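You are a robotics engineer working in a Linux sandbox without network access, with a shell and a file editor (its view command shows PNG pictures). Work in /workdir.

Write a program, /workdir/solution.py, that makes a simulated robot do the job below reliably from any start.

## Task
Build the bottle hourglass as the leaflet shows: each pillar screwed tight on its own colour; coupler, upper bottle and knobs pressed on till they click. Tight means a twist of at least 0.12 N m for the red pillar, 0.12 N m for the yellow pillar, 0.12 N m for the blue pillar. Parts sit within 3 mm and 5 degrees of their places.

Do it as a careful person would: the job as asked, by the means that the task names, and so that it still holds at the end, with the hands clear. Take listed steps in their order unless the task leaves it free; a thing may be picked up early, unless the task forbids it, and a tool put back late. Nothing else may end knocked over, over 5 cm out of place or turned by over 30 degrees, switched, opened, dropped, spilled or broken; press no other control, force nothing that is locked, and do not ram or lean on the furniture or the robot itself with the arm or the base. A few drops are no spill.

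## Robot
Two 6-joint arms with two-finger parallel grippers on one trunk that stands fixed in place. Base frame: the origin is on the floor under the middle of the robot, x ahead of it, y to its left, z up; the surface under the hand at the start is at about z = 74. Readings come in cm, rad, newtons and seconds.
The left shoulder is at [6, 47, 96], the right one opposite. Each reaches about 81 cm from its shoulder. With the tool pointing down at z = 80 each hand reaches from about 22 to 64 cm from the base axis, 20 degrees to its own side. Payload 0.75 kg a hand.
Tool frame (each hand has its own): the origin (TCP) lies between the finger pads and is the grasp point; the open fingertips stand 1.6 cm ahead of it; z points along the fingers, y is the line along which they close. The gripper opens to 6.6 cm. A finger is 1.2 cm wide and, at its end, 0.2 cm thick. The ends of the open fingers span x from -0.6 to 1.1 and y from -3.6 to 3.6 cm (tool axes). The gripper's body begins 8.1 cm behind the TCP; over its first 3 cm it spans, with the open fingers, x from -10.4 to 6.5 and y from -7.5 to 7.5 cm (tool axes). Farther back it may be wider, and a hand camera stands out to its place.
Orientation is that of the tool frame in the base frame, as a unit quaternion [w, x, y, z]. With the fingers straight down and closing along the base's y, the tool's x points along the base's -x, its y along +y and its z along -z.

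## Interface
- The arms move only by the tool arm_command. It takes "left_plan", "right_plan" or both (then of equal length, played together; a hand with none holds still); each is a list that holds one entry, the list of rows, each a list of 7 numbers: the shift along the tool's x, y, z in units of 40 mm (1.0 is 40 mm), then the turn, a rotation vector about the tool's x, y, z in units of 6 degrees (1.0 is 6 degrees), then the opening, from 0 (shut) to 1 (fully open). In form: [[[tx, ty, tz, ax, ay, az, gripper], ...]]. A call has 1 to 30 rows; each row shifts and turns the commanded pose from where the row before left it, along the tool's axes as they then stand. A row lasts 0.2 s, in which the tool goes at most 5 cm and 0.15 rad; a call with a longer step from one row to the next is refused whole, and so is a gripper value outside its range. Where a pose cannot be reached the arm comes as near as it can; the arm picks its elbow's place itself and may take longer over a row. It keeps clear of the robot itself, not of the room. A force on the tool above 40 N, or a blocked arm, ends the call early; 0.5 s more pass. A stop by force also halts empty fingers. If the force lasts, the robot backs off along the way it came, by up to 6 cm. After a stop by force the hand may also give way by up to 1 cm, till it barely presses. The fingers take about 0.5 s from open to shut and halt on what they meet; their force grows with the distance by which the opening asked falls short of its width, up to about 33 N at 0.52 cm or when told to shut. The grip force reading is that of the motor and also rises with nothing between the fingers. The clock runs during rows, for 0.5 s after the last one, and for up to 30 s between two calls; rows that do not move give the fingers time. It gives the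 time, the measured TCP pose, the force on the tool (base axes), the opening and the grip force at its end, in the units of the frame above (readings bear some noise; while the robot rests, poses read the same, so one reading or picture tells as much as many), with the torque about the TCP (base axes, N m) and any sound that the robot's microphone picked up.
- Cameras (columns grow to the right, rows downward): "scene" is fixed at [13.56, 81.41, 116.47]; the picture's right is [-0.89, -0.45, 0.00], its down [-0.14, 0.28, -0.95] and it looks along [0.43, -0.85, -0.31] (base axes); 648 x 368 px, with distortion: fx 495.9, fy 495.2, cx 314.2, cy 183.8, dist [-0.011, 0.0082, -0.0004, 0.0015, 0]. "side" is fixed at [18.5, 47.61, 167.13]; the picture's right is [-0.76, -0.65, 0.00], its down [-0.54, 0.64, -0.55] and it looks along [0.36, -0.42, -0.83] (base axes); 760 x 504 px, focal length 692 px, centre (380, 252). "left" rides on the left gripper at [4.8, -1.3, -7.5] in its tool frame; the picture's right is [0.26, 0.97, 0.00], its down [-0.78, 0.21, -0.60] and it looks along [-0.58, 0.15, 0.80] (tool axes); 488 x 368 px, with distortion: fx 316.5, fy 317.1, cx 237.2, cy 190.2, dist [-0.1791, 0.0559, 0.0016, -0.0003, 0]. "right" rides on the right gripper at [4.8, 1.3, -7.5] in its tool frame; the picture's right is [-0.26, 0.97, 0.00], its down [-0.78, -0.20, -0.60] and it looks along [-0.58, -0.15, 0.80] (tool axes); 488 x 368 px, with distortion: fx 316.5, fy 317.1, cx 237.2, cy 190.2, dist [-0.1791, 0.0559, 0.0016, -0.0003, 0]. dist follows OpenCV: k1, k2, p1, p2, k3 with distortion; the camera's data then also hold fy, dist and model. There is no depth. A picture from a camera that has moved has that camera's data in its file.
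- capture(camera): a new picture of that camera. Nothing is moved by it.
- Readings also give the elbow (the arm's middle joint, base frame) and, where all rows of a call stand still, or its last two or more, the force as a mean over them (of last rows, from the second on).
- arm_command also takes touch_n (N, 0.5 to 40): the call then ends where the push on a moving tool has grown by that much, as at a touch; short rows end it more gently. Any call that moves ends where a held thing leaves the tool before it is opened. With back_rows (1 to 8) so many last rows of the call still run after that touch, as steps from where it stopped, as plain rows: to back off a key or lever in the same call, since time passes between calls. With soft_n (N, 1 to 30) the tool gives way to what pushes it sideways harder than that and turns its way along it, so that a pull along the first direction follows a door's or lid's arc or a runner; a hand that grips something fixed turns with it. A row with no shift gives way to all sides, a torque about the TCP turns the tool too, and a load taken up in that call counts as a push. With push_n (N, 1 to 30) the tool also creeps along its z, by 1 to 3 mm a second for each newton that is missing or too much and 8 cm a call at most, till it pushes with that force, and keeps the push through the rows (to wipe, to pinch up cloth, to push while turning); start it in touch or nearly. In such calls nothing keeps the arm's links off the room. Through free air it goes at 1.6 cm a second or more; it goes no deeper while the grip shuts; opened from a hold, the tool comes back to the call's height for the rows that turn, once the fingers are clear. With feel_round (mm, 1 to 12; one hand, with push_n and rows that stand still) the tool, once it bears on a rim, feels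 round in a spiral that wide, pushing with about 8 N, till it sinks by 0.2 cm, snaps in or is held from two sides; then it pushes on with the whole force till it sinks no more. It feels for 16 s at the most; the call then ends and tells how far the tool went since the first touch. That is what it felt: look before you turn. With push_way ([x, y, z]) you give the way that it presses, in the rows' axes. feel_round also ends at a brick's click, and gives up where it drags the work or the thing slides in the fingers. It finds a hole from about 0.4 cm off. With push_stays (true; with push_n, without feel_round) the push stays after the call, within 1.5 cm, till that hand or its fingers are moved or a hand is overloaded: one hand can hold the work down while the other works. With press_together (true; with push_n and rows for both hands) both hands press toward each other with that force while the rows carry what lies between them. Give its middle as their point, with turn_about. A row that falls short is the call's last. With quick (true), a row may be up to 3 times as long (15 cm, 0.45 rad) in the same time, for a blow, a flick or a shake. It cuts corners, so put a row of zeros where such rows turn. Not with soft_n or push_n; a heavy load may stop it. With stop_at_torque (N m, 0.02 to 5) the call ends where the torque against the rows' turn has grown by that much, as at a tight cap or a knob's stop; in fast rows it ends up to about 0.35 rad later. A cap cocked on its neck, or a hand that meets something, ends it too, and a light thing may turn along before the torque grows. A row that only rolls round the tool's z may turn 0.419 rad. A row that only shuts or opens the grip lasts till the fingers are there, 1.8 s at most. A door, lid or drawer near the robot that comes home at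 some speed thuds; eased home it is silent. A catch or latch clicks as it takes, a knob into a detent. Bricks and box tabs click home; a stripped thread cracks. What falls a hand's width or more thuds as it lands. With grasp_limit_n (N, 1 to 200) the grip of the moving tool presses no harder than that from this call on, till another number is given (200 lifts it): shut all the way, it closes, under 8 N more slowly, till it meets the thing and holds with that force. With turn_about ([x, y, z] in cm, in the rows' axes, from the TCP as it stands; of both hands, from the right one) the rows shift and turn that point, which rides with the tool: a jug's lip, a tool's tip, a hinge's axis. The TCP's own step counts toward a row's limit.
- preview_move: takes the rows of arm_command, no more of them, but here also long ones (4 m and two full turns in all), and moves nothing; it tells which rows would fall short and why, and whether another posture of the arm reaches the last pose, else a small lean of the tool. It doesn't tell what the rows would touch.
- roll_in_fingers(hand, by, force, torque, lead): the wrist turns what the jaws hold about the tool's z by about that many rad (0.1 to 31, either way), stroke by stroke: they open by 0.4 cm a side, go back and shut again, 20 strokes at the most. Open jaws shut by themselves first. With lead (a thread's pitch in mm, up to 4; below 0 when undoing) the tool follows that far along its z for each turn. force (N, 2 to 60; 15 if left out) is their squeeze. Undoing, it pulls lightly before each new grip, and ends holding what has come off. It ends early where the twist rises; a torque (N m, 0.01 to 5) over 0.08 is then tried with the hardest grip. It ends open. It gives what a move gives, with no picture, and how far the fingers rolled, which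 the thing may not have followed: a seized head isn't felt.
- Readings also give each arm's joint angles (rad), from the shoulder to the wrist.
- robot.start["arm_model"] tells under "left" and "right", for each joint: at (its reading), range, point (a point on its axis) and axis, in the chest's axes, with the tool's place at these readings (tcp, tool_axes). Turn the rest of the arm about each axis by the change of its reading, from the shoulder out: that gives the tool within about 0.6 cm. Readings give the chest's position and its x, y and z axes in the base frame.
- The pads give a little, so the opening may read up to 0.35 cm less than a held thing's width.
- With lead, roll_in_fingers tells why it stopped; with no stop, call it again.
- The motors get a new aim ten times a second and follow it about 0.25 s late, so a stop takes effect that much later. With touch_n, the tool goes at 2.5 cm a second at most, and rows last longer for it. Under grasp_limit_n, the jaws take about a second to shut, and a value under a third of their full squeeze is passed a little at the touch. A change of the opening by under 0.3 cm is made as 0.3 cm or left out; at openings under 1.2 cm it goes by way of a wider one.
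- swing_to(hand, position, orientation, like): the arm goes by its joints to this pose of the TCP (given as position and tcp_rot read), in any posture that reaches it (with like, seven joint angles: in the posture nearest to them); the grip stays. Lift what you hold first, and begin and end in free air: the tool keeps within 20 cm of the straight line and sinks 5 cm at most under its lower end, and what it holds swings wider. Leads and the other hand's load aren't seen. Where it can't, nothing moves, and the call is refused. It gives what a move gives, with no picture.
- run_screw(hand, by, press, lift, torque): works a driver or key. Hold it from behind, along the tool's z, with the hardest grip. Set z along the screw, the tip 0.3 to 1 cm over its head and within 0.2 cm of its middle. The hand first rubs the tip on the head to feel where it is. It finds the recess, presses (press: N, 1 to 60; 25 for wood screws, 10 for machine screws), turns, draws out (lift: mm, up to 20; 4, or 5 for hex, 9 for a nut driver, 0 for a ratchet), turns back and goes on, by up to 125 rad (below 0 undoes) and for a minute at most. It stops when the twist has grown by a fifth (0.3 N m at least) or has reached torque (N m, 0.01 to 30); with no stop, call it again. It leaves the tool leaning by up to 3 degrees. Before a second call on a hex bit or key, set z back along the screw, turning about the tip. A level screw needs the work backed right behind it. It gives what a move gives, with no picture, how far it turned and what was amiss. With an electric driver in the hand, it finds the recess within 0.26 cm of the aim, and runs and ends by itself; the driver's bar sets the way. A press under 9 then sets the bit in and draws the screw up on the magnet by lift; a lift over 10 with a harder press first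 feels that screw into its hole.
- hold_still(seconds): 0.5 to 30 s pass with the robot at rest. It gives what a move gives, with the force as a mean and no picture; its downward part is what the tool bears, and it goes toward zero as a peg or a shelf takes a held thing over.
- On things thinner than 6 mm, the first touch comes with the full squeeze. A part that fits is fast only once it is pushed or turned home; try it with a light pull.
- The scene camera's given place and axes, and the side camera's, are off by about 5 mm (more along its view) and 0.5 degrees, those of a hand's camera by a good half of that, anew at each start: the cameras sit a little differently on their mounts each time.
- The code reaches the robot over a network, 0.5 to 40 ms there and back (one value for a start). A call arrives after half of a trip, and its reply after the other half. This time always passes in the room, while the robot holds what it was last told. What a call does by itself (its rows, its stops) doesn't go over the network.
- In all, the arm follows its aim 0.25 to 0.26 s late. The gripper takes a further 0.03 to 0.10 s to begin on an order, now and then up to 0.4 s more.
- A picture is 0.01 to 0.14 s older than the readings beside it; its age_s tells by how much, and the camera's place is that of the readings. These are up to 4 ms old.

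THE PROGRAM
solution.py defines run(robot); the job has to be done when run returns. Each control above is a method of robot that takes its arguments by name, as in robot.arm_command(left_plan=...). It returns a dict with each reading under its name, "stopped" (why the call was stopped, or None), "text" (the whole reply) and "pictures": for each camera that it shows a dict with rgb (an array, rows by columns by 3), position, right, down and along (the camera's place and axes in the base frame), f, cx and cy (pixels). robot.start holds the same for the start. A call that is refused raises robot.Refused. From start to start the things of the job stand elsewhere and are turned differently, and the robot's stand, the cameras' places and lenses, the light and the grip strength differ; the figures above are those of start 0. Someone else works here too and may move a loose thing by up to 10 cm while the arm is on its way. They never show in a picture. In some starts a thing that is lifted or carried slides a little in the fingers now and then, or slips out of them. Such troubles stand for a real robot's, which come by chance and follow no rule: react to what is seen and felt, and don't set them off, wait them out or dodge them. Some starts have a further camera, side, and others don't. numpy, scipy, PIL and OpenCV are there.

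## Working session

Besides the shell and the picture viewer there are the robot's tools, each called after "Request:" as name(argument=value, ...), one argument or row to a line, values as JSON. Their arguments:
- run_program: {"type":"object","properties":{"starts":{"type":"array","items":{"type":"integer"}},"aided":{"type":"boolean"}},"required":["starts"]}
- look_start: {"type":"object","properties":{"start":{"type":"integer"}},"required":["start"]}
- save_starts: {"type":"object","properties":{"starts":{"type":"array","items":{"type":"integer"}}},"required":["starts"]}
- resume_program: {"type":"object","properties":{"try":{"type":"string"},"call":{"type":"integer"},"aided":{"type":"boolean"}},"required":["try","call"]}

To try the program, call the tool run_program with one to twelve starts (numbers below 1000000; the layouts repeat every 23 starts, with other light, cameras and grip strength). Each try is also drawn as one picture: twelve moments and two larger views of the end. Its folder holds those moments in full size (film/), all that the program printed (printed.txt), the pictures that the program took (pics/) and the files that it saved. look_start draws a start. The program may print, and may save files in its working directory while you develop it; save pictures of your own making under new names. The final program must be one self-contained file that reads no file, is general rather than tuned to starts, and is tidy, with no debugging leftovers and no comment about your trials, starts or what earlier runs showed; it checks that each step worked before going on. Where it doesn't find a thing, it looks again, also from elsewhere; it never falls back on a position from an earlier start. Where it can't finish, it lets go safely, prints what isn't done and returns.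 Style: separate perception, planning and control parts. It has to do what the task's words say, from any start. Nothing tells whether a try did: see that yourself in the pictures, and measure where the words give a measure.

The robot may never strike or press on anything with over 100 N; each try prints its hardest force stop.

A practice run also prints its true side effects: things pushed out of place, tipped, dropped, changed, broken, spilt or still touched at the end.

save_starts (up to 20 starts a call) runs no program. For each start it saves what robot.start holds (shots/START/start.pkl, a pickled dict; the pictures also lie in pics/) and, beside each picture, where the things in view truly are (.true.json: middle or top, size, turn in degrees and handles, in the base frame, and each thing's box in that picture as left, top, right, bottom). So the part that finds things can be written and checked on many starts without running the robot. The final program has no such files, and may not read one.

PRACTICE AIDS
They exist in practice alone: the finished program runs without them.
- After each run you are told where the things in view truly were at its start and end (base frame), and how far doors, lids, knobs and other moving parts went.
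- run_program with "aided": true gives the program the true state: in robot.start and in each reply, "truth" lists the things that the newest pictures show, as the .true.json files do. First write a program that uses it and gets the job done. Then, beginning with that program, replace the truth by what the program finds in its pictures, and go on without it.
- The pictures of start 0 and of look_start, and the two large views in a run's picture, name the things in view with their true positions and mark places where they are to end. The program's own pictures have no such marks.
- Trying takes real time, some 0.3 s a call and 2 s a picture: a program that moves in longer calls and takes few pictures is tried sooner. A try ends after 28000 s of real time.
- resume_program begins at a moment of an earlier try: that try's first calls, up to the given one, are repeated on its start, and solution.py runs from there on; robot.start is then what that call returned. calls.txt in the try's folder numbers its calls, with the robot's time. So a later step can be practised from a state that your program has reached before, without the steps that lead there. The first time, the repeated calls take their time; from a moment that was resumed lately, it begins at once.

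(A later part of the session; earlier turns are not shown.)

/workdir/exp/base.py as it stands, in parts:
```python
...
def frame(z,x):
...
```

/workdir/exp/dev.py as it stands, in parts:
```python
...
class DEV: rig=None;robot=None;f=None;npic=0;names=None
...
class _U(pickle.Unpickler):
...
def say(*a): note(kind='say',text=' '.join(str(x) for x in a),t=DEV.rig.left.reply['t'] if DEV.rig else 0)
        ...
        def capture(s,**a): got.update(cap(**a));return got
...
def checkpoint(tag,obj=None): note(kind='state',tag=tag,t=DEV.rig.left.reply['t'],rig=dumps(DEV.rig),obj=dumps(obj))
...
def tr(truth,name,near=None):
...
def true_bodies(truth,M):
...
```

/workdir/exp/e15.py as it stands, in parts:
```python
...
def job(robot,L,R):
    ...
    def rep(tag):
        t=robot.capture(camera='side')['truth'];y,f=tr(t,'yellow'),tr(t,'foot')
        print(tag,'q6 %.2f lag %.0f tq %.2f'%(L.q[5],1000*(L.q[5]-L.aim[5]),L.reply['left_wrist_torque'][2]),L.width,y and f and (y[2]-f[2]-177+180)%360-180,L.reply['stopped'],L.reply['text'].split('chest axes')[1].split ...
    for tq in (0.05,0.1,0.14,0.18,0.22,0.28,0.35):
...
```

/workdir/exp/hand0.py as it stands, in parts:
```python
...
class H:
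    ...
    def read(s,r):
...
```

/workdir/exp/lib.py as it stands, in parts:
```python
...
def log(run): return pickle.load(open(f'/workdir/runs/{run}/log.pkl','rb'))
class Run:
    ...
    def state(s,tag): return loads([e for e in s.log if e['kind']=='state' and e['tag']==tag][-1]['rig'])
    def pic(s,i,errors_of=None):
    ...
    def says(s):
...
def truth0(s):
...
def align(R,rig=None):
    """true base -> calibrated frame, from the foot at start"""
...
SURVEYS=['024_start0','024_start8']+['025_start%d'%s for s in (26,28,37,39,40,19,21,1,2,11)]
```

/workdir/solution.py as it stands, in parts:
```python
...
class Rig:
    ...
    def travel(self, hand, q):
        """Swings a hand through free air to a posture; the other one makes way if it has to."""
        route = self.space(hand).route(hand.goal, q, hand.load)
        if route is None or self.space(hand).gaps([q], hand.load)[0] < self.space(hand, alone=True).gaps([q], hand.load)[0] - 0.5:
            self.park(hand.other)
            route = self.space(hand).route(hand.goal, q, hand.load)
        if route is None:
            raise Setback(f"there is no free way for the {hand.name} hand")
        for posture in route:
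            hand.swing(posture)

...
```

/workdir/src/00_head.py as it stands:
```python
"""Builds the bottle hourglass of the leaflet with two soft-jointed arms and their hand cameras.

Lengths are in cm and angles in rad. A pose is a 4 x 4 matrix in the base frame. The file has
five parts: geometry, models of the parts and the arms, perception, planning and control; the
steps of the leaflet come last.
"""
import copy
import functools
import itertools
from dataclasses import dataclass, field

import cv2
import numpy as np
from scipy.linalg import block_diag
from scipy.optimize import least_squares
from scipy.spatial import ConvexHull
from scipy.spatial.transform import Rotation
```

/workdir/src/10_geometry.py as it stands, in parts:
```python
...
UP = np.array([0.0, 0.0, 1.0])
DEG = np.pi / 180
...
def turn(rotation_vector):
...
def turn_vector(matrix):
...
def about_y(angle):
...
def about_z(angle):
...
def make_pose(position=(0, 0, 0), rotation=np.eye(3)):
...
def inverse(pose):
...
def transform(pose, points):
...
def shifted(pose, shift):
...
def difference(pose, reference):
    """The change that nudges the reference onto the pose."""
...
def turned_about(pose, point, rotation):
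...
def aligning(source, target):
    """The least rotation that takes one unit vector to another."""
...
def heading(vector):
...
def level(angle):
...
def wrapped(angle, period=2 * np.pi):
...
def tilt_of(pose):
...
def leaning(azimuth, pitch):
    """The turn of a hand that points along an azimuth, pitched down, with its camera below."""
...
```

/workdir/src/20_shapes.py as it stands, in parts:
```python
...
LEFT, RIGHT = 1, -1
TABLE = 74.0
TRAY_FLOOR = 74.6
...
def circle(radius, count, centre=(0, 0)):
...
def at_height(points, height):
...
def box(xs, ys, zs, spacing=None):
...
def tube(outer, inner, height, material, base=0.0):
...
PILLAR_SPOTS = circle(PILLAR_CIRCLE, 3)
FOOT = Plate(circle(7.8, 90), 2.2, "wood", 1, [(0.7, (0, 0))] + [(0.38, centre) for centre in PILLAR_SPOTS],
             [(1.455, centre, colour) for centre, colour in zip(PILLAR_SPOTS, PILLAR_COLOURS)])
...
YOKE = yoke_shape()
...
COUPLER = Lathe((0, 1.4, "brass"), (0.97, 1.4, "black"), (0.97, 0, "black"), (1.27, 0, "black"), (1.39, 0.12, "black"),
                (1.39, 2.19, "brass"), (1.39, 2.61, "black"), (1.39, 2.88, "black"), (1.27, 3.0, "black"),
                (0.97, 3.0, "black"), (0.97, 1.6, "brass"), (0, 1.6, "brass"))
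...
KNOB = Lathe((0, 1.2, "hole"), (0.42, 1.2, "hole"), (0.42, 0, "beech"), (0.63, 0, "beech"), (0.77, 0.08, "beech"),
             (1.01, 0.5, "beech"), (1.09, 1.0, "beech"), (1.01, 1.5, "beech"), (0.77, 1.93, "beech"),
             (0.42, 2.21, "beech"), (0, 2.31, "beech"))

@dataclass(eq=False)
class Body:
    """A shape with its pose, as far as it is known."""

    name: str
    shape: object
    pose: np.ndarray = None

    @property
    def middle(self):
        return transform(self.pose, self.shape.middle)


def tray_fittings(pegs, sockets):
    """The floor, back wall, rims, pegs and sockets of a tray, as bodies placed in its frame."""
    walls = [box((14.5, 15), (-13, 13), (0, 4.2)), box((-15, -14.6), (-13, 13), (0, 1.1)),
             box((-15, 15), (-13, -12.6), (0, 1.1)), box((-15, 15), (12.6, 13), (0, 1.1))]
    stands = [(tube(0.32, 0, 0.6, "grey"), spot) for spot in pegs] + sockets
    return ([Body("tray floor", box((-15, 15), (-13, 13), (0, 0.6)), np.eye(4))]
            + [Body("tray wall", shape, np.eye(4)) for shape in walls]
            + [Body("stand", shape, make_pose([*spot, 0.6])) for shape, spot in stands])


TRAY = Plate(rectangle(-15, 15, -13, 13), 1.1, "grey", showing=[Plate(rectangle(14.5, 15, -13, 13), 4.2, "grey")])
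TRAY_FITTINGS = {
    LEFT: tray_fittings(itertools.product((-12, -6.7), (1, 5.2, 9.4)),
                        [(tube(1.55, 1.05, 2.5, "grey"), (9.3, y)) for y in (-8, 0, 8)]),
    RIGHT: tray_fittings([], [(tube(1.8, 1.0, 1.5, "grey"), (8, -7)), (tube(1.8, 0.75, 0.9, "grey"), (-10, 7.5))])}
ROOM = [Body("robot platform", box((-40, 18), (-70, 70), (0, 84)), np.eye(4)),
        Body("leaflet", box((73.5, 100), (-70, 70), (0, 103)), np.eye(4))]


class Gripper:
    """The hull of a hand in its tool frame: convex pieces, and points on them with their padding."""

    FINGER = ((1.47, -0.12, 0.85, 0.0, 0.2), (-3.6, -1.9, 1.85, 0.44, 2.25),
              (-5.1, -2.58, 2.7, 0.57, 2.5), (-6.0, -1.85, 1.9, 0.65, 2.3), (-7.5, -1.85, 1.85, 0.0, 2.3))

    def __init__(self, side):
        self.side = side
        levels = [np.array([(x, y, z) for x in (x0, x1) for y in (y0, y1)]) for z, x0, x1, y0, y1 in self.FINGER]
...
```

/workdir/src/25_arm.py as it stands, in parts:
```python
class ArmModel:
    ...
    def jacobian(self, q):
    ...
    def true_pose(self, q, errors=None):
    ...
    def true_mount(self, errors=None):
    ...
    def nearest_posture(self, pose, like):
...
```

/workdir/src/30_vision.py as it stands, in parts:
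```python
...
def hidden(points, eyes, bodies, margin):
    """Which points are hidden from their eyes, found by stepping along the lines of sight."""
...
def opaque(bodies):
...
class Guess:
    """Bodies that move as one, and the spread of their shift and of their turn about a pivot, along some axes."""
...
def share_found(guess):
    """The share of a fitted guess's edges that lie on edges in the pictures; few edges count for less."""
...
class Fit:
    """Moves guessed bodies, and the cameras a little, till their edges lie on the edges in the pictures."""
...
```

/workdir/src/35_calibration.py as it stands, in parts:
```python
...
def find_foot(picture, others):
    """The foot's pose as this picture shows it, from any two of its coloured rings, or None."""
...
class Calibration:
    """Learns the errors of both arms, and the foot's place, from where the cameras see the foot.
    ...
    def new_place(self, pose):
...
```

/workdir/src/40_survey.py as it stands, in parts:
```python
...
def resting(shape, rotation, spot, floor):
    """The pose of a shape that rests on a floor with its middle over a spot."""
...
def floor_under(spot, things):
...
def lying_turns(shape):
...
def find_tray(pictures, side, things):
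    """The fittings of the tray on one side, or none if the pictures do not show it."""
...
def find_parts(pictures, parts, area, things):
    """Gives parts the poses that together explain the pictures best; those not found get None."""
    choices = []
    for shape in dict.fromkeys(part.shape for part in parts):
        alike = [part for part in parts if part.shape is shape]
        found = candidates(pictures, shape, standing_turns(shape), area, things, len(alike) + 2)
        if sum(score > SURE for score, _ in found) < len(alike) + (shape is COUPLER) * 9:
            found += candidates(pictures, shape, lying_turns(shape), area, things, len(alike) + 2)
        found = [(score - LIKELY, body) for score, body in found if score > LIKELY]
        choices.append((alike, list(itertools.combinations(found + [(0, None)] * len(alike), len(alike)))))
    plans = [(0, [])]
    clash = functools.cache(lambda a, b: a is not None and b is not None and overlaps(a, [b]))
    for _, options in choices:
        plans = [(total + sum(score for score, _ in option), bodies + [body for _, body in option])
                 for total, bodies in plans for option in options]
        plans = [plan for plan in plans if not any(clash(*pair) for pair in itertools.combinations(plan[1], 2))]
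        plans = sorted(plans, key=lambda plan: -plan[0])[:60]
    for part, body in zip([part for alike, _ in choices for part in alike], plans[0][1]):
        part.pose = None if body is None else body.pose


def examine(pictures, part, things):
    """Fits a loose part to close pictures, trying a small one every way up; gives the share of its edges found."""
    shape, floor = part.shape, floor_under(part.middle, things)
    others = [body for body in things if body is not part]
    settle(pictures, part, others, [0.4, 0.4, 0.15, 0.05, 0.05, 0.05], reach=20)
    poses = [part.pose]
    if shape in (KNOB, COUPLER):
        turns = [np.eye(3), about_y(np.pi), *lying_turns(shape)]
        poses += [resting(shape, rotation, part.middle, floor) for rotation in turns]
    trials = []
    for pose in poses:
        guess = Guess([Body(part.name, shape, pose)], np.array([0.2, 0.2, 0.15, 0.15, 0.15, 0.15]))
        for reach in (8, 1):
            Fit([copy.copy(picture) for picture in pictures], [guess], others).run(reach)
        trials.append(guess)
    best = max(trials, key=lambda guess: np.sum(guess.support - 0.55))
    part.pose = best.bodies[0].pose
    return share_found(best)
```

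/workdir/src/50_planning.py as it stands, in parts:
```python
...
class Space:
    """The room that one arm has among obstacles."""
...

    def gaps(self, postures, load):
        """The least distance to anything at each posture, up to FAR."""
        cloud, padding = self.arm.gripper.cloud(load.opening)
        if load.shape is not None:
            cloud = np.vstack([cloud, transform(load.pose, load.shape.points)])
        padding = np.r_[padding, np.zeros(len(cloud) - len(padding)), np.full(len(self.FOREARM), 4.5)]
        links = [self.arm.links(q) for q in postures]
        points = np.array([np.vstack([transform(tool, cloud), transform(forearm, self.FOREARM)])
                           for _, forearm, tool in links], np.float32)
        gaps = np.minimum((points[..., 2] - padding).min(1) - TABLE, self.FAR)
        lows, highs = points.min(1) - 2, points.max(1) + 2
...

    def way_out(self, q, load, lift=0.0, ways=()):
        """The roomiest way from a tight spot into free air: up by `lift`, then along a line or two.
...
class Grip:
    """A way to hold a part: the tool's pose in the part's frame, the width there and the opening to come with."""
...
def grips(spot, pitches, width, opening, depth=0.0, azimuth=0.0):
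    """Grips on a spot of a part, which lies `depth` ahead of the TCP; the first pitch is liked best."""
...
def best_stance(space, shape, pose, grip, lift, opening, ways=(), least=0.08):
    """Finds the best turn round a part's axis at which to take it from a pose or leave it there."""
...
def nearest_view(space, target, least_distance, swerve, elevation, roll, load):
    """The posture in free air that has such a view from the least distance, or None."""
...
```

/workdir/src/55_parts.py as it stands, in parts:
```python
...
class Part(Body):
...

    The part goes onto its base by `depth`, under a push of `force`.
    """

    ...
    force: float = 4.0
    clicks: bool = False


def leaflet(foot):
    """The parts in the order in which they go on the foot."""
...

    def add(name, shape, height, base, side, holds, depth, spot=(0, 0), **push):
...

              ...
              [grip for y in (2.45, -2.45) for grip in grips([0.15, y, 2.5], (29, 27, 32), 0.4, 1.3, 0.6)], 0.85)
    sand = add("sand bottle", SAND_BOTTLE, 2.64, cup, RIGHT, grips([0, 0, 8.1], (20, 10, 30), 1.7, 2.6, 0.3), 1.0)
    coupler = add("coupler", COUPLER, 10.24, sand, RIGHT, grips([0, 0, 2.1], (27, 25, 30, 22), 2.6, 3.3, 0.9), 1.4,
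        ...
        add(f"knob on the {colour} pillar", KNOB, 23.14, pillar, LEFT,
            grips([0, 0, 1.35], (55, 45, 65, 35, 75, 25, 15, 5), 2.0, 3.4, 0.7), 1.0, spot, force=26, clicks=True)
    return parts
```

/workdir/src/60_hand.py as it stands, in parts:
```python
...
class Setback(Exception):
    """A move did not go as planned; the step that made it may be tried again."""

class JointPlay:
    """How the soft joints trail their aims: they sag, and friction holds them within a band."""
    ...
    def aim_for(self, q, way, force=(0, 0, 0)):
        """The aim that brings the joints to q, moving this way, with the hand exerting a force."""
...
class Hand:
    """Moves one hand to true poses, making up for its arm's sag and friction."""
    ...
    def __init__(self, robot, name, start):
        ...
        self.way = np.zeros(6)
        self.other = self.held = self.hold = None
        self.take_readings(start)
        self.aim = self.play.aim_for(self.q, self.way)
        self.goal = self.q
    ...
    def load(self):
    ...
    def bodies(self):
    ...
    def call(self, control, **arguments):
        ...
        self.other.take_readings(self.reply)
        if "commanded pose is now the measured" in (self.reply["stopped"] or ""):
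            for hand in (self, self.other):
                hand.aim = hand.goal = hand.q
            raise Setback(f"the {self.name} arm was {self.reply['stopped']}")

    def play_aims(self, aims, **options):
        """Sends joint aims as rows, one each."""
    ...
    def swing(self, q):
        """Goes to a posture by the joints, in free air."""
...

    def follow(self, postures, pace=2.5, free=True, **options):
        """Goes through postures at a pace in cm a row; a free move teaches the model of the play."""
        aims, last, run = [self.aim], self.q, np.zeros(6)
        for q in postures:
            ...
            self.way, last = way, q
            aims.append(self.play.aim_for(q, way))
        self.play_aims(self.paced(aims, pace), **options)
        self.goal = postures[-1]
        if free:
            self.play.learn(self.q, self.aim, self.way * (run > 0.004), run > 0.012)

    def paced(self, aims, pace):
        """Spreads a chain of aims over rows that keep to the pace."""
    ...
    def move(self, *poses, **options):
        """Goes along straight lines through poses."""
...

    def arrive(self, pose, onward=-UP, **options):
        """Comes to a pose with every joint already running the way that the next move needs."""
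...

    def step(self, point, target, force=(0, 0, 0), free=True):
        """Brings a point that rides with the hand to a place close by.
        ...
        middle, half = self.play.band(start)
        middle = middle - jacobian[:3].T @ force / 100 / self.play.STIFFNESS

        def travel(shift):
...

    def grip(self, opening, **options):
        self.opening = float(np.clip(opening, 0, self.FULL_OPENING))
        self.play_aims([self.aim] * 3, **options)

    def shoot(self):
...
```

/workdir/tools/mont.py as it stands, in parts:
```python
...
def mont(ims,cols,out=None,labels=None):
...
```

View /workdir/v/a.png

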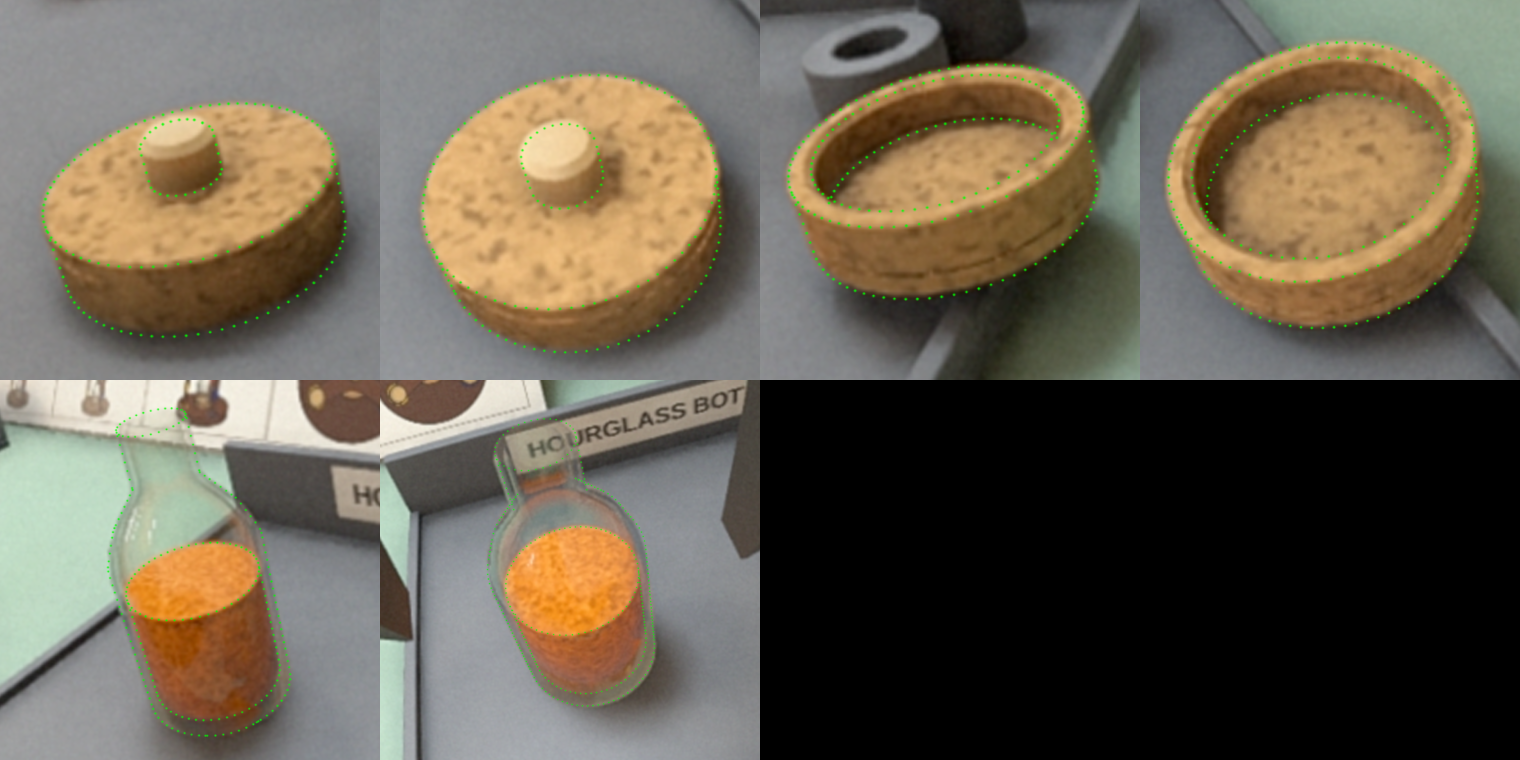

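```bash
cd /workdir; python - <<'E'
p='src/40_survey.py';s=open(p).read()
a=s.index('def examine')
s=s[:a]+'''def examine(pictures, part, things):
    """Fits a loose part to close pictures, trying a small one every way up; gives the share of its edges found."""
    shape, floor, cameras = part.shape, floor_under(part.middle, things), 1.7 * Fit.CAMERA_SPREAD
    others = [body for body in things if body is not part]
    Fit(pictures, [Guess([part], np.array([0.5, 0.5, 0.15, 0.05, 0.05, 0.05]))], others, cameras).run()
    poses = [part.pose]
    if shape in (KNOB, COUPLER):
        turns = [np.eye(3), about_y(np.pi), *lying_turns(shape)]
        poses += [resting(shape, rotation, part.middle, floor) for rotation in turns]
    trials = [Guess([Body(part.name, shape, pose)], np.array([0.2, 0.2, 0.1, 0.15, 0.15, 0.15])) for pose in poses]
    for guess in trials:
        copies = [copy.copy(picture) for picture in pictures]
        for reach in (6, 1):
            Fit(copies, [guess], others).run(reach)
    best = max(trials, key=lambda guess: np.sum(guess.support - 0.55))
    part.pose = best.bodies[0].pose
    if tilt_of(part.pose) < (15 if shape is KNOB else 4) * DEG:
        part.pose = turned_about(part.pose, part.middle, aligning(part.pose[:3, 2], UP))
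    return share_found(best)
'''
s=s.replace('''< len(alike) + (shape is COUPLER) * 9:''','''< len(alike):''')
open(p,'w').write(s)

p='src/20_shapes.py';s=open(p).read()
s=s.replace('box((-15, 15), (-13, 13), (0, 0.6)), np.eye(4))','box((-15, 15), (-13, 13), (0, 0.6), 1.2), np.eye(4))')
open(p,'w').write(s)

p='src/55_parts.py';s=open(p).read()
s=s.replace('''    The part goes onto its base by `depth`, under a push of `force`.
''','''    The part goes onto its base by `depth`, under a push of `force`; carried, it may tilt by `lean`.
''').replace('''    clicks: bool = False
''','''    clicks: bool = False
    lean: float = np.pi
''').replace("grips([0, 0, 8.1], (20, 10, 30), 1.7, 2.6, 0.3), 1.0)","grips([0, 0, 8.1], (20, 10, 30), 1.7, 2.6, 0.3), 1.0,\n               lean=0.5)").replace("grips([0, 0, 1.35], (55","grips([0, 0, 1.1], (55")
s+='''

@dataclass
class Transfer:
    """A grip with which a part can be both taken and seated, and the stance and opening for taking it."""

    merit: float
    grip: Grip
    stance: Stance
    opening: float


def gaps_of_frame(foot):
    """The level ways out between the pillars."""
    return [foot.pose[:3, :3] @ level((60 + 120 * k) * DEG) for k in range(3)]


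def seating_stance(space, part, grip, foot):
    return best_stance(space, part.shape, foot.pose @ part.seat, grip, part.depth + HOVER, grip.opening, gaps_of_frame(foot))


def plan_transfer(space, part, foot):
    """The best way to take a part from where it lies to its seat, or None."""
    found = []
    for grip in part.grips:
        for opening in (min(max(grip.opening, grip.width + 1.9), 6.6), grip.opening):
            stance = best_stance(space, part.shape, part.pose, grip, 3.0 if part.shape.height > 12 else 2.0, opening)
            if stance is not None:
                seating = seating_stance(space, part, grip, foot)
                if seating is not None:
                    merit = 0.5 * stance.merit + seating.merit - grip.drawback + 0.1 * (opening - grip.opening)
                    found.append(Transfer(merit, grip, stance, opening))
                if stance.merit > 0.5:
                    break
    return max(found, key=lambda transfer: transfer.merit, default=None)


def onto(pose, target, shape):
    """The least motion that takes a shape from a pose to one that looks the same as the target."""
    rotation = aligning(pose[:3, 2], target[:3, 2])
    if isinstance(shape, Plate):
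        twist = heading((target[:3, :3].T @ rotation @ pose[:3, :3])[:, 0])
        rotation = turn(-target[:3, 2] * wrapped(twist, 2 * np.pi / shape.symmetry)) @ rotation
    middle = transform(pose, shape.middle)
    return make_pose(transform(target, shape.middle) - rotation @ middle, rotation)


def watching_postures(space, points, occluders, load):
    """Two postures from which a camera sees some points well, from different sides."""
    views, target = [], points.mean(0)
    for swerve, elevation in itertools.product(range(-60, 61, 20), (15, 30, 45)):
        q = nearest_view(space, target, 12, swerve, elevation, 0, load)
        if q is not None:
            eye = (space.arm.true_pose(q) @ space.arm.true_mount())[:3, 3]
            seen = 1 - hidden(points, eye, occluders, 0.2).mean()
            views.append(((seen + 0.05) ** 2 / np.linalg.norm(eye - target) * np.cos(elevation * DEG), heading(eye - target), q))
    pair = max(itertools.combinations(views, 2), default=views,
               key=lambda ab: ab[0][0] * ab[1][0] * (abs(np.sin(ab[0][1] - ab[1][1])) + 0.05))
    return [q for _, _, q in sorted(pair, key=lambda view: view[0])]


def foot_path(foot, things, shoulder):
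    """Where to slide the foot's middle, step by step, so that a hand can stand upright over each pillar."""
    cells = np.stack(np.meshgrid(np.arange(27, 64, 0.5), np.arange(-20, 20, 0.5), indexing="ij"), axis=-1)
    points = np.vstack([transform(body.pose, body.shape.points)[:, :2] for body in things if body is not foot])
    room = KDTree(points).query(cells)[0] - FOOT.radius
    pillars = transform(foot.pose, at_height(PILLAR_SPOTS, 0))[:, :2] - foot.pose[:2, 3]
    reach = np.linalg.norm(cells[..., None, :] + pillars - shoulder[:2], axis=-1).max(-1)
    costs = 0.3 * (np.maximum(reach - 53, 0) ** 2 + np.maximum(4 - room, 0) ** 2 + np.maximum(32 - cells[..., 0], 0) ** 2
                   + 0.2 * np.maximum(cells[..., 1] - 4, 0) ** 2)
    tolls, ends = 0.01 + 0.05 * np.maximum(2 - room, 0) ** 2, costs
    for _ in range(150):
        costs = np.minimum(ends, tolls + np.minimum(minimum_filter(costs, footprint=[[0, 1, 0], [1, 0, 1], [0, 1, 0]]),
                                                    minimum_filter(costs, 3) + 0.4 * tolls))
    path = [np.unravel_index(np.linalg.norm(cells - foot.pose[:2, 3], axis=-1).argmin(), costs.shape)]
    while costs[path[-1]] < ends[path[-1]]:
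        around = itertools.product(*[range(max(k - 1, 0), min(k + 2, n)) for k, n in zip(path[-1], costs.shape)])
        path.append(min(around, key=lambda cell: costs[cell]))
    return uniform_filter1d(np.array([cells[cell] for cell in path]), 7, axis=0, mode="nearest")
'''
s=s.replace('''

@dataclass(eq=False)
class Part''','''

HOVER = 0.6


@dataclass(eq=False)
class Part''',1)
open(p,'w').write(s)
p='src/00_head.py';s=open(p).read();s=s.replace("from scipy.optimize import least_squares\nfrom scipy.spatial import ConvexHull","from scipy.ndimage import minimum_filter, uniform_filter1d\nfrom scipy.spatial import ConvexHull, KDTree");open(p,'w').write(s)

p='src/60_hand.py';s=open(p).read()
s=s.replace('''        self.other = self.held = self.hold = None
''','''        self.other = self.held = self.hold = None
        self.gripped, self.way_out, self.heard = 0.0, [], ""
''')
s=s.replace('''        if "commanded pose is now the measured" in (self.reply["stopped"] or ""):
            for hand in (self, self.other):
                hand.aim = hand.goal = hand.q
            raise Setback(f"the {self.name} arm was {self.reply['stopped']}")
''','''        self.heard += self.reply["text"]
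        if self.reply["stopped"]:
            for hand in (self, self.other):
                hand.aim = hand.goal = hand.q
        for hand in (self, self.other):
            if hand.held is not None and hand.width < max(hand.gripped - 0.6, 0.4 * hand.gripped):
                lost, hand.held = hand.held, None
                raise Setback(f"the {lost.name} slipped out of the fingers")
        if self.reply["stopped"]:
            raise Setback(f"the {self.name} arm was {self.reply['stopped']}")
''')
s=s.replace('''    def follow(self, postures, pace=2.5, free=True, **options):
        """Goes through postures at a pace in cm a row; a free move teaches the model of the play."""
''','''    def follow(self, postures, pace=2.5, force=None):
        """Goes through postures at a pace in cm a row; a move without force teaches the model of the play."""
''').replace('''            aims.append(self.play.aim_for(q, way))
        self.play_aims(self.paced(aims, pace), **options)
        self.goal = postures[-1]
        if free:''','''            aims.append(self.play.aim_for(q, way, np.zeros(3) if force is None else force))
        self.play_aims(self.paced(aims, pace))
        self.goal = postures[-1]
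        if force is None:''')
a=s.index('    def arrive(');b=s.index('    def step(')
s=s[:a]+'''    def withdraw(self):
        """Leaves a tight spot by the way that was laid down for it."""
        poses, self.way_out = self.way_out, []
        if poses:
            nearest = np.argmin([np.linalg.norm(pose[:3, 3] - self.pose[:3, 3]) for pose in poses])
            offset = self.pose @ inverse(poses[nearest])
            self.goal = self.q
            self.move(*[offset @ pose for pose in poses[min(nearest + 1, len(poses) - 1):]], pace=1.0)

'''+s[b:]
s=s.replace("def step(self, point, target, force=(0, 0, 0), free=True):","def step(self, point, target, force=None):").replace('''        middle = middle - jacobian[:3].T @ force / 100 / self.play.STIFFNESS
''','''        if force is not None:
            middle = middle - jacobian[:3].T @ force / 100 / self.play.STIFFNESS
''').replace('''        if free:
            running''','''        if force is None:
            running''')
s=s.replace('''    def grip(self, opening, **options):
        self.opening = float(np.clip(opening, 0, self.FULL_OPENING))
        self.play_aims([self.aim] * 3, **options)
''','''    def home_in(self, point, target, tolerance=0.04, tries=5):
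        """Steps till the point is at the place; the height counts half."""
        for _ in range(tries):
            if np.linalg.norm((transform(self.pose, point) - target) * [1, 1, 0.5]) < tolerance:
                return
            self.step(point, target)

    def roll(self, angles):
        """Turns the wrist about the fingers' direction, by one angle a row."""
        self.play_aims([self.aim - np.r_[np.zeros(5), self.arm.side * angle] for angle in np.cumsum(angles)])
        self.goal = np.r_[self.goal[:5], self.q[5]]

    def grip(self, opening, limit=200):
        self.opening = float(np.clip(opening, 0, self.FULL_OPENING))
        self.play_aims([self.aim] * (3 if limit > 100 else 5), grasp_limit_n=limit)
''')
open(p,'w').write(s)
E
cat > src/65_rig.py <<'E'


class Rig:
    """Both hands, and what is known of the things round them. The frame is the foot with all that is on it."""

    UNSEEN = Body("all that may stand on the table", box((18, 100), (-80, 80), (0, 99)), np.eye(4))

    def __init__(self, robot):
        self.left, self.right = self.hands = [Hand(robot, name, robot.start) for name in ("left", "right")]
        self.left.other, self.right.other = self.right, self.left
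        self.calibration = Calibration([hand.arm for hand in self.hands])
        self.foot = Body("foot", FOOT)
        self.parts = leaflet(self.foot)
        self.frame, self.trays, self.unseen = [self.foot], [], [self.UNSEEN]

    @property
    def things(self):
        return [body for body in [self.foot, *self.trays, *self.parts] if body.pose is not None]

    def hand_for(self, part):
        return self.left if part.side == LEFT else self.right

    def space(self, hand, without=(), alone=False):
        things = [body for body in self.things if body is not hand.held and body not in without]
        return Space(hand.arm, ROOM + self.unseen + things + ([] if alone else hand.other.bodies()))

    def travel(self, hand, q, beyond=(), first=True):
        """Swings a hand through free air to a posture.

        If it has the first right, the other one makes way, also for the postures beyond.
        """
        if first and Space(hand.arm, hand.other.bodies()).gaps([q, *beyond], hand.load, False).min() < Space.SAFE:
            self.park(hand.other)
        route = self.space(hand).route(hand.goal, q, hand.load)
        if route is None and first:
            self.park(hand.other)
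            route = self.space(hand).route(hand.goal, q, hand.load)
        if route is None:
            raise Setback(f"there is no free way for the {hand.name} hand")
        for posture in route:
            hand.swing(posture)

    def park(self, hand):
        spot = np.array([30, 33 * hand.arm.side, 108])
        q = hand.arm.nearest_posture(make_pose(spot, leaning(heading(spot - hand.arm.shoulder), 70 * DEG)), np.zeros(6))
        hand.withdraw()
        if np.abs(q - hand.goal).max() > 0.1:
            self.travel(hand, q, first=False)

    def view(self, hand, target, distance, swerve=0, elevation=60, roll=0):
        """A picture of a place, or None if the hand cannot take it so."""
        q = nearest_view(self.space(hand, alone=True), np.array(target, float), distance, swerve, elevation, roll, hand.load)
        if q is None:
            return None
        try:
            self.travel(hand, q)
        except NoWay:
            return None
        return hand.shoot()

    def move_frame(self, foot_pose):
        motion = foot_pose @ inverse(self.foot.pose)
        for body in self.frame:
            body.pose = motion @ body.pose
E
sed -i 's/raise Setback(f"there is no free way/raise NoWay(f"there is no free way/' src/65_rig.py
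python - <<'E'
p='/workdir/src/60_hand.py';s=open(p).read()
s=s.replace('''class JointPlay:''','''class NoWay(Setback):
    """A move was not begun, since no free way was found for it."""


class JointPlay:''')
open(p,'w').write(s)
p='/workdir/src/50_planning.py';s=open(p).read()
s=s.replace('''    def gaps(self, postures, load):
        """The least distance to anything at each posture, up to FAR."""''','''    def gaps(self, postures, load, table=True):
        """The least distance to the obstacles and the table at each posture, up to FAR."""''').replace("gaps = np.minimum((points[..., 2] - padding).min(1) - TABLE, self.FAR)","gaps = np.minimum((points[..., 2] - padding).min(1) - TABLE * table, self.FAR)")
open(p,'w').write(s)
E
cat > src/70_looking.py <<'E'


HIGH_VIEWS = ((0, 55, 0), (30, 50, 40), (0, 65, 90), (20, 70, 150), (0, 40, 0), (-30, 50, -40), (0, 65, -90))
LOW_VIEWS = ((0, 45, 0), (40, 35, 20), (-30, 35, -20), (0, 55, 90), (10, 70, -140), (0, 70, 150))
CLOSE_VIEWS = ((25, 45, 0), (-25, 45, 0), (0, 60, 0), (0, 35, 0), (0, 75, 150), (50, 35, 0), (-50, 35, 0))
ROUND_VIEWS = ((55, 35, 0), (-55, 35, 0), (0, 80, 150))
OWN_CAMERA = np.array([0.01] * 3 + [0.02 * DEG] * 3)


def calibrate(rig, hand, views, distance, moved=False):
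    """Looks at the foot from several sides, which tells where it is and how the arm errs; gives the sightings' count."""
    foot, calibration, count = rig.foot, rig.calibration, 0
    for view in views:
        picture = rig.view(hand, [50, -4, 76] if foot.pose is None else foot.middle, distance, *view)
        pose = None if picture is None else find_foot(picture, [])
        if pose is None:
            continue
        if foot.pose is None:
            foot.pose = pose
        if not calibration.places or moved or np.linalg.norm((pose - calibration.foot_pose)[:3, 3]) > 4:
            calibration.new_place(pose)
            moved = False
        rig.move_frame(pose)
        count += calibration.add(picture, [foot], rig.frame)
        rig.move_frame(calibration.foot_pose)
    return count


def find_frame(rig, hand):
    """Looks for the frame till it is seen, farther and farther from where it last stood."""
    if calibrate(rig, hand, HIGH_VIEWS[:2], 24, moved=True):
        return
    for target in itertools.product((50, 34, 62), (0, -18, 18), [TABLE]):
        picture = rig.view(hand, target, 30)
        pose = None if picture is None else find_foot(picture, [])
        if pose is not None:
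            rig.foot.pose = pose if rig.foot.pose is None else rig.foot.pose
            rig.move_frame(pose)
            if calibrate(rig, hand, HIGH_VIEWS[:2], 24, moved=True):
                return
    raise Setback("the foot is not to be seen")


def overview(rig, hand, area, swerve=0):
    """Pictures that cover an area of the table."""
    ticks = [np.linspace(low + 7, high - 7, int((high - low) / 17) + 1) for low, high in area]
    pictures = []
    for k, x in enumerate(ticks[0]):
        for y in ticks[1][::1 - 2 * (k % 2)]:
            reach = np.hypot(x - hand.arm.shoulder[0], y - hand.arm.shoulder[1])
            pictures.append(rig.view(hand, [x, y, 75], 28, swerve, np.clip(112 - reach, 42, 75) - abs(swerve) / 3))
    return [picture for picture in pictures if picture is not None]


def survey(rig, hand):
    """Finds the tray and the parts on a hand's side."""
    side = hand.arm.side
    area, tray = [(31, 71), sorted((2 * side, 50 * side))], []
    missing = [part for part in rig.parts if part.side == side]
    for swerve in (0, 25, -25):
        pictures = overview(rig, hand, area, swerve)
        if not tray:
            tray = find_tray(pictures, side, rig.things)
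            rig.trays += tray
        find_parts(pictures, missing, area, rig.things)
        missing = [part for part in missing if part.pose is None]
        if tray and not missing:
            break


def look_closely(rig, hand, part):
    """Whether a loose part is where it was thought to be; if so, its pose is now known closely."""
    def take(views, count):
        shots = (rig.view(hand, part.middle, 11 + 0.7 * part.shape.height, *view) for view in views)
        return list(itertools.islice(filter(None, shots), count))

    pictures = take(CLOSE_VIEWS, 2)
    found = len(pictures) > 0 and examine(pictures, part, rig.things) > 0.45
    if found and part.shape is KNOB and tilt_of(part.pose) > 0.1:
        found = examine(pictures + take(ROUND_VIEWS, 3), part, rig.things) > 0.45
    return found


def search(rig, hand, part):
    """Finds a loose part: where it was last seen, round that place, or anywhere."""
    areas = [[(24, 72), sorted((-6 * part.side, 50 * part.side))], [(24, 72), (-26, 26)]]
    if part.pose is not None:
        if look_closely(rig, hand, part):
            return
        areas.insert(0, [(middle - 16, middle + 16) for middle in part.middle[:2]])
    for area, swerve in zip(areas + areas, [0] * len(areas) + [25] * len(areas)):
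        part.pose = None
        rig.unseen = [Body("the lost part", box((18, 100), (-80, 80), (0, TRAY_FLOOR + part.shape.height)), np.eye(4))]
        try:
            pictures = overview(rig, hand, area, swerve)
        finally:
            rig.unseen = []
        find_parts(pictures, [part], area, rig.things)
        if part.pose is not None and look_closely(rig, hand, part):
            return
    part.pose = None
    raise Setback(f"the {part.name} is not to be seen")


def sight_part(rig, hand, part):
    """Finds a loose part just ahead of the fingers; gives the motion by which it is off."""
    before, guess = part.pose, Guess([part], np.array([0.4, 0.4, 0.12, 0.01, 0.01, 0.02]))
    picture = hand.shoot()
    for reach in (28, 2):
        Fit([picture], [guess], rig.things, OWN_CAMERA).run(reach)
    if share_found(guess) < 0.35:
        raise Setback(f"the {part.name} is no longer where it was")
    return part.pose @ inverse(before)


def sight_frame(rig, hand, watched=(), loose=()):
    """Measures the frame, loose parts on it and what the hand holds, all as they lie to that hand.

    `watched` are pictures by the other hand. It gives the guesses, the frame's first.
    """
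    pictures = [hand.shoot(), *watched]
    cameras = np.array([OWN_CAMERA] + [1.5 * Fit.CAMERA_SPREAD] * len(watched))
    rig.move_frame(make_pose([*rig.foot.pose[:2, 3], TABLE], about_z(heading(rig.foot.pose[:, 0]))))
    guesses = [Guess(list(rig.frame), np.array([0.35, 0.35, 0.1, 0.003, 0.003, 0.03]))]
    held = []
    if hand.held is not None:
        spread = [0.2, 0.05, 0.2, 0.02, 0.06, 0.02] if hand.held.shape is not KNOB else [0.2, 0.05, 0.2, 0.1, 0.1, 0.1]
        held = [Guess([hand.held], np.array(spread), hand.pose[:3, 3], hand.pose[:3, :3])]
    for reach in (28, 2):
        Fit(pictures, guesses + held, rig.things, cameras).run(reach)
    if loose:
        guesses[0].bodies = [body for body in rig.frame if body not in loose]
        guesses += [Guess([body], np.array([0.15, 0.15, 0.3, 0.02, 0.02, 0.02])) for body in loose]
        Fit(pictures, guesses + held, rig.things, cameras).run(12)
    if held:
        hand.hold = inverse(hand.pose) @ hand.held.pose
    return guesses + held


def watch(rig, hand, postures):
    """Pictures by the other hand, from those of the postures that it can reach while this one keeps still."""
    pictures = []
    for q in postures:
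        try:
            rig.travel(hand.other, q, first=False)
        except NoWay:
            continue
        pictures.append(hand.other.shoot())
    return pictures


def plan_watching(rig, hand, points):
    """Where the other hand can watch points from without standing in this one's way out."""
    far = hand.arm.nearest_posture(hand.way_out[-1], hand.q) if hand.way_out else None
    room = rig.space(hand.other).bodies + ([] if far is None else hand.arm.bodies(far, hand.FULL_OPENING))
    occluders = hand.bodies() + opaque([body for body in rig.things if body is not hand.held])
    return watching_postures(Space(hand.other.arm, room), points, occluders, hand.other.load)
E
cat > src/75_steps.py <<'E'


# ======================================================================================
# The steps of the leaflet
# ======================================================================================

FINGERTIPS = np.array([0.35, 0, 1.5])
ROUND_FOOT = tube(0.1, 0, 0.1, "wood")


def poses_of(hand, postures, motion=np.eye(4)):
    return [motion @ hand.arm.true_pose(q) for q in postures]


def poise_fingertips(rig, hand, spot, pitches):
    """Brings the shut fingertips just over a spot of the foot, given as its distance from the middle."""
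    hand.grip(0)
    space = rig.space(hand, alone=hand.other.held is None and not hand.other.way_out)
    top = rig.foot.pose @ make_pose(UP * (FOOT.height + 0.8))
    stances = [best_stance(space, ROUND_FOOT, top @ make_pose(-UP * 0.6), grip, 0, 0)
               for grip in grips([-spot, 0, 0.6], pitches, 0, 0, FINGERTIPS[2])]
    stance = max(filter(None, stances), key=lambda stance: stance.merit - 0.2 * stances.index(stance), default=None)
    if stance is None:
        raise NoWay(f"the {hand.name} hand cannot reach the foot")
    rig.travel(hand, stance.loaded[-1], stance.loaded)
    before = rig.foot.pose
    if spot == 0 and share_found(sight_frame(rig, hand)[0]) < 0.4:
        raise Setback("the foot is no longer where it was")
    hand.way_out = poses_of(hand, stance.loaded, rig.foot.pose @ inverse(before))
    hand.move(*hand.way_out[::-1], pace=1.0)


def slide_foot(rig):
    """Slides the foot by its middle hole to where the hands can work over it."""
    for _ in range(6):
        path = foot_path(rig.foot, rig.things, rig.left.arm.shoulder)
        if np.linalg.norm(path[-1] - rig.foot.pose[:2, 3]) < 1.5:
            return
        hand = min(rig.hands, key=lambda hand: np.linalg.norm(hand.arm.shoulder - rig.foot.middle))
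        try:
            poise_fingertips(rig, hand, 0, (68, 62, 56, 50))
            sight_frame(rig, hand)
            hole = transform(rig.foot.pose, UP * FOOT.height)
            hand.home_in(FINGERTIPS, hole + 0.4 * UP, 0.08)
            hand.step(FINGERTIPS, hole - 0.7 * UP, -UP)
            start = hand.pose
            if transform(start, FINGERTIPS)[2] > hole[2] - 0.3:
                raise Setback("the fingertips missed the hole in the foot")
            swivels = [about_z(heading([*spot, 0] - hand.arm.shoulder) - heading(hole - hand.arm.shoulder)) for spot in path]
            poses = [shifted(turned_about(start, hole, swivel), [*spot - hole[:2], 0]) for spot, swivel in zip(path, swivels)]
            hand.way_out = [poses[-1], shifted(poses[-1], 4 * UP)]
            hand.move(*poses[3:], poses[-1], pace=0.6, force=np.zeros(3))
            rig.move_frame(shifted(rig.foot.pose, [*path[-1] - hole[:2], 0]))
        except Setback as setback:
            print("Sliding the foot:", setback)
        hand.withdraw()
        hand.grip(hand.FULL_OPENING)
        find_frame(rig, hand)


def pick(rig, hand, part):
    """Finds a loose part, takes it and lifts it into free air."""
    search(rig, hand, part)
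    transfer = plan_transfer(rig.space(hand, [part], alone=True), part, rig.foot)
    if transfer is None:
        raise NoWay(f"the {part.name} cannot be taken as it lies")
    stance, grip = transfer.stance, transfer.grip
    hand.grip(transfer.opening)
    rig.travel(hand, stance.empty[-1], stance.empty + stance.loaded)
    motion = sight_part(rig, hand, part)
    hand.way_out = poses_of(hand, stance.empty, motion)
    hand.move(*hand.way_out[:0:-1], pace=1.0)
    motion = sight_part(rig, hand, part) @ motion
    hand.home_in(np.zeros(3), poses_of(hand, [stance.q], motion)[0][:3, 3], 0.08, 3)
    hand.grip(0)
    if not max(grip.width - 0.5, 0.3 * grip.width) < hand.width < grip.width + 0.6:
        hand.grip(transfer.opening)
        raise Setback(f"the fingers missed the {part.name}")
    hand.held, hand.hold, hand.gripped = part, inverse(grip.pose), hand.width
    hand.way_out = poses_of(hand, stance.loaded, motion)
    hand.withdraw()


def target_of(rig, part):
    """The part's seat, over its base as that truly stands."""
    seat = rig.foot.pose @ part.seat
    if part.base is rig.foot or part.shape is YOKE:
        return seat
    return part.base.pose @ inverse(part.base.seat) @ part.seat


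def bring(rig, hand, part):
    """Carries the held part to just over its seat; gives the stance there."""
    for look in range(2):
        grip = Grip(inverse(hand.hold), hand.width, part.grips[0].opening)
        stance = seating_stance(rig.space(hand, alone=True), part, grip, rig.foot)
        if stance is None:
            raise NoWay(f"the {part.name} cannot be seated as it is held")
        if look == 0 or np.abs(stance.loaded[-1] - hand.goal).max() > 0.15:
            rig.travel(hand, stance.loaded[-1], stance.loaded + stance.empty)
        if look == 0:
            sight_frame(rig, hand)
    hand.way_out = poses_of(hand, stance.loaded)
    over = hand.way_out[0][2, 3] + part.depth + HOVER - 0.1
    hand.move(*[pose for pose in hand.way_out[::-1] if pose[2, 3] > over], pace=0.8)
    return stance


def line_up(rig, hand, part, postures):
    """Measures the held part against its seat and turns it true, hovering."""
    for _ in range(3):
        guesses = sight_frame(rig, hand, watch(rig, hand, postures), [part.base] * (part.base is not rig.foot))
        postures.reverse()
        if min(share_found(guesses[0]), share_found(guesses[-1])) < 0.3:
            raise Setback(f"the {part.name} is not seen over its seat")
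        motion = onto(part.pose, shifted(target_of(rig, part), (part.depth + HOVER) * UP), part.shape)
        angle = np.linalg.norm(turn_vector(motion[:3, :3]))
        if angle > 0.012:
            hand.move(motion @ hand.pose, pace=0.5)
        if angle < 0.06:
            return


def enter(rig, hand, part):
    """Lowers the held part till it has begun to go on, trying all round where it rests on a rim."""
    mouth, entry = hand.hold[:3, 3], target_of(rig, part)[:3, 3] + part.depth * UP
    for offset in at_height(np.vstack([np.zeros((2, 2)), circle(0.08, 5)]), 0):
        hand.home_in(mouth, entry + offset + 0.2 * UP, 0.03)
        hand.step(mouth, entry + offset - 0.45 * UP, -2 * UP)
        say('enter', offset, transform(hand.pose, mouth) - entry)
        if transform(hand.pose, mouth)[2] < entry[2] - 0.2:
            return
    raise Setback(f"the {part.name} does not go onto its seat")


def press_home(rig, hand, part):
    """Pushes the held part down to its seat, harder and harder up to its force."""
    seat = target_of(rig, part)
    home = shifted(hand.pose, (seat[2, 3] - part.pose[2, 3]) * UP)
    hand.heard = ""
    for force in np.linspace(2, part.force, int(part.force / 5) + 2):
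        hand.move(home, pace=0.5, force=-force * UP)
        say('press', force, part.pose[:3, 3] - seat[:3, 3], hand.force, hand.width, 'click' in hand.heard)
        if "click" in hand.heard:
            break
    hand.goal = hand.q
    hand.follow([hand.q], pace=0.8, force=-UP)


def mount(rig, part):
    """Takes a part to its seat, presses it home, lets go and checks that it sits."""
    hand = rig.hand_for(part)
    if hand.held is not part:
        pick(rig, hand, part)
    checkpoint('picked ' + part.name)
    stance = bring(rig, hand, part)
    rim = transform(part.pose, part.shape.points[part.shape.points[:, 2] < 1.1])
    postures = plan_watching(rig, hand, np.vstack([rim, rim - 0.4 * UP]))
    line_up(rig, hand, part, postures)
    checkpoint('lined ' + part.name)
    enter(rig, hand, part)
    press_home(rig, hand, part)
    hand.held = None
    hand.grip(part.grips[0].opening)
    hand.way_out = poses_of(hand, stance.empty)
    hand.withdraw()
    rig.frame.append(part)
    guesses = sight_frame(rig, hand, watch(rig, hand, postures[:1]), [part])
    say('seated', part.name, share_found(guesses[1]), difference(onto(rig.foot.pose @ part.seat, part.pose, part.shape) @ rig.foot.pose @ part.seat, rig.foot.pose @ part.seat).round(3))


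def tighten(rig, pillar):
    """Screws a pillar in from above, stroke by stroke, while the other hand holds the foot down."""
    hand, holder = rig.left, rig.right
    knurl = transform(pillar.pose, 17 * UP)
    upright = make_pose(knurl + 8.5 * UP, leaning(heading(knurl - hand.arm.shoulder), np.pi / 2))
    q = hand.arm.nearest_posture(upright, np.zeros(6))
    if q is None:
        raise NoWay(f"the {pillar.name} is out of reach from above")
    hand.grip(3.4)
    rig.travel(hand, q)
    sight_frame(rig, hand, loose=[pillar])
    knurl = transform(pillar.pose, 17 * UP)
    hand.way_out = [make_pose(knurl + height * UP, upright[:3, :3]) for height in (0, 8.5)]
    hand.move(*hand.way_out[::-1], pace=1.2)
    hand.home_in(np.zeros(3), knurl, 0.08, 3)
    poise_fingertips(rig, holder, 6, (35, 42, 50))
    holder.move(shifted(holder.pose, -0.8 * UP), pace=0.5, force=-10 * UP)
    for stroke in range(6):
        back = hand.arm.side * hand.aim[5] - 2.8
        hand.roll(np.full(int(abs(back) / 0.4) + 1, back / (int(abs(back) / 0.4) + 1)))
        hand.home_in(np.zeros(3), knurl, 0.1, 2)
        hand.grip(0, 20)
        for chunk in range(4):
            hand.roll([0.4, 0.4, 0.4, 0.1, 0.1])
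            twist = abs(hand.reply[hand.name + "_wrist_torque"][2])
            say('twist', stroke, chunk, twist, hand.width, hand.pose[:3, 3] - knurl)
            if twist > 0.18:
                break
        hand.grip(3.4)
        if chunk == 0:
            break
    holder.withdraw()
    holder.grip(holder.FULL_OPENING)
    hand.goal = hand.q
    hand.way_out = [hand.pose, shifted(hand.pose, 8.5 * UP)]
    hand.withdraw()
    pillar.seat = shifted(pillar.seat, -0.3 * UP)
    pillar.pose = rig.foot.pose @ pillar.seat


def look_round(rig):
    for hand in rig.hands:
        if hand.pose[2, 3] < 106:
            hand.move(shifted(hand.pose, (107 - hand.pose[2, 3]) * UP))
    for hand in rig.hands:
        rig.park(hand.other)
        if calibrate(rig, hand, HIGH_VIEWS, 24) < 3:
            find_frame(rig, hand)
            calibrate(rig, hand, HIGH_VIEWS, 24)
    for hand in rig.hands:
        survey(rig, hand)
    rig.unseen = []
E
cat > exp/g1.py <<'E'
def report(rig,tag):
    t=DEV.robot.capture(camera='scene').get('truth') or []
    f=tr(t,'foot');say('TRUTH',tag,f,[(x['name'][:8],(np.array(x['centre'])-f[0]).round(2).tolist(),x['tilt']) for x in t if f and np.linalg.norm(np.array(x['centre'])[:2]-f[0][:2])<8 and 'foot' not in x['name']])
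def run(robot):
    rig=Rig(robot);look_round(rig);checkpoint('surveyed');say('missing',[p.name for p in rig.parts if p.pose is None])
    slide_foot(rig);say('foot',rig.foot.pose[:2,3]);checkpoint('slid')
    for k,h in enumerate(rig.hands): say('cal',calibrate(rig,h,LOW_VIEWS,16))
    say(np.array(rig.calibration.surprises).round(0));checkpoint('calibrated')
    for p in rig.parts[:3]:
        mount(rig,p);checkpoint('mounted '+p.name);report(rig,p.name)
        tighten(rig,p);checkpoint('tight '+p.name);report(rig,p.name)
E
cat >> exp/lib.py <<'E'
def call_of(run,t):
    import re
    L=[l for l in open(f'/workdir/runs/{run}/calls.txt')]
    return L
E
head -5 runs/027_start8/calls.txt; ./mk.sh src/[0-8]* exp/dev.py exp/g1.py; python -c "import solution"
```

```text
1 1.7 s swing_to
2 4.2 s swing_to
3 4.2 s capture
4 5.5 s swing_to
5 5.6 s capture
```

```bash
cd /workdir
cat > tools/says.py <<'E'
import sys,pickle,glob,re
pat=sys.argv[2] if len(sys.argv)>2 else ''
for d in sorted(glob.glob('/workdir/runs/'+sys.argv[1])):
    print('==',d.split('/')[-1]);f=open(d+'/log.pkl','rb');n=0
    while True:
        try: e=pickle.load(f)
        except EOFError: break
        if e['kind'] not in('say','state'): n+=1
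        if e['kind']=='pic': k=e['index']
        x=e['text'] if e['kind']=='say' else '# %s (call %d, pic %d)'%(e['tag'],e.get('calls',n),locals().get('k',-1)) if e['kind']=='state' else None
        if x and re.search(pat,x): print('%4.0f'%e['t'],re.sub(r' +',' ',x.replace('array','').replace('np.float64',''))[:400])
E
cat > exp/c8.py <<'E'
exec(open('/workdir/exp/lib.py').read())
ims=[];lab=[]
for n in SURVEYS:
    R=Run(n);rig=R.state('end');M=align(R);B=true_bodies(truth0(R.start%23),M);things=[rig.foot]+[b for b in B if b.shape is not FOOT]
    for side,idx in ((1,(0,3,7,8,9,10)),(-1,(11,14,18,19,20,21))): things+=find_tray([R.pic(i,rig) for i in idx],side,things[:1])
    t=time.time();path=foot_path(rig.foot,things,rig.left.arm.shoulder);t=time.time()-t
    im=np.full((300,300,3),255,np.uint8);px=lambda p:(int(150-p[1]*5),int(300-(p[0]-18)*5))
    pts=np.vstack([transform(b.pose,b.shape.points) for b in things[1:]])
    for p in pts: cv2.circle(im,px(p),1,(90,90,90),-1)
    for p in path: cv2.circle(im,px(p),1,(0,0,255),-1)
    for p in (path[0],path[-1]): cv2.circle(im,px(p),39,(255,0,0),1)
    room=KDTree(pts[:,:2]).query(path)[0]-7.8
    ims.append(im);lab.append('%d %.0f,%.0f room %.1f..%.1f'%(R.start,*path[-1],room.min(),room[-1]))
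print(t);mont(ims,6,'v/a.png',lab)
E
python exp/c8.py
```

```text
0.018829822540283203
```

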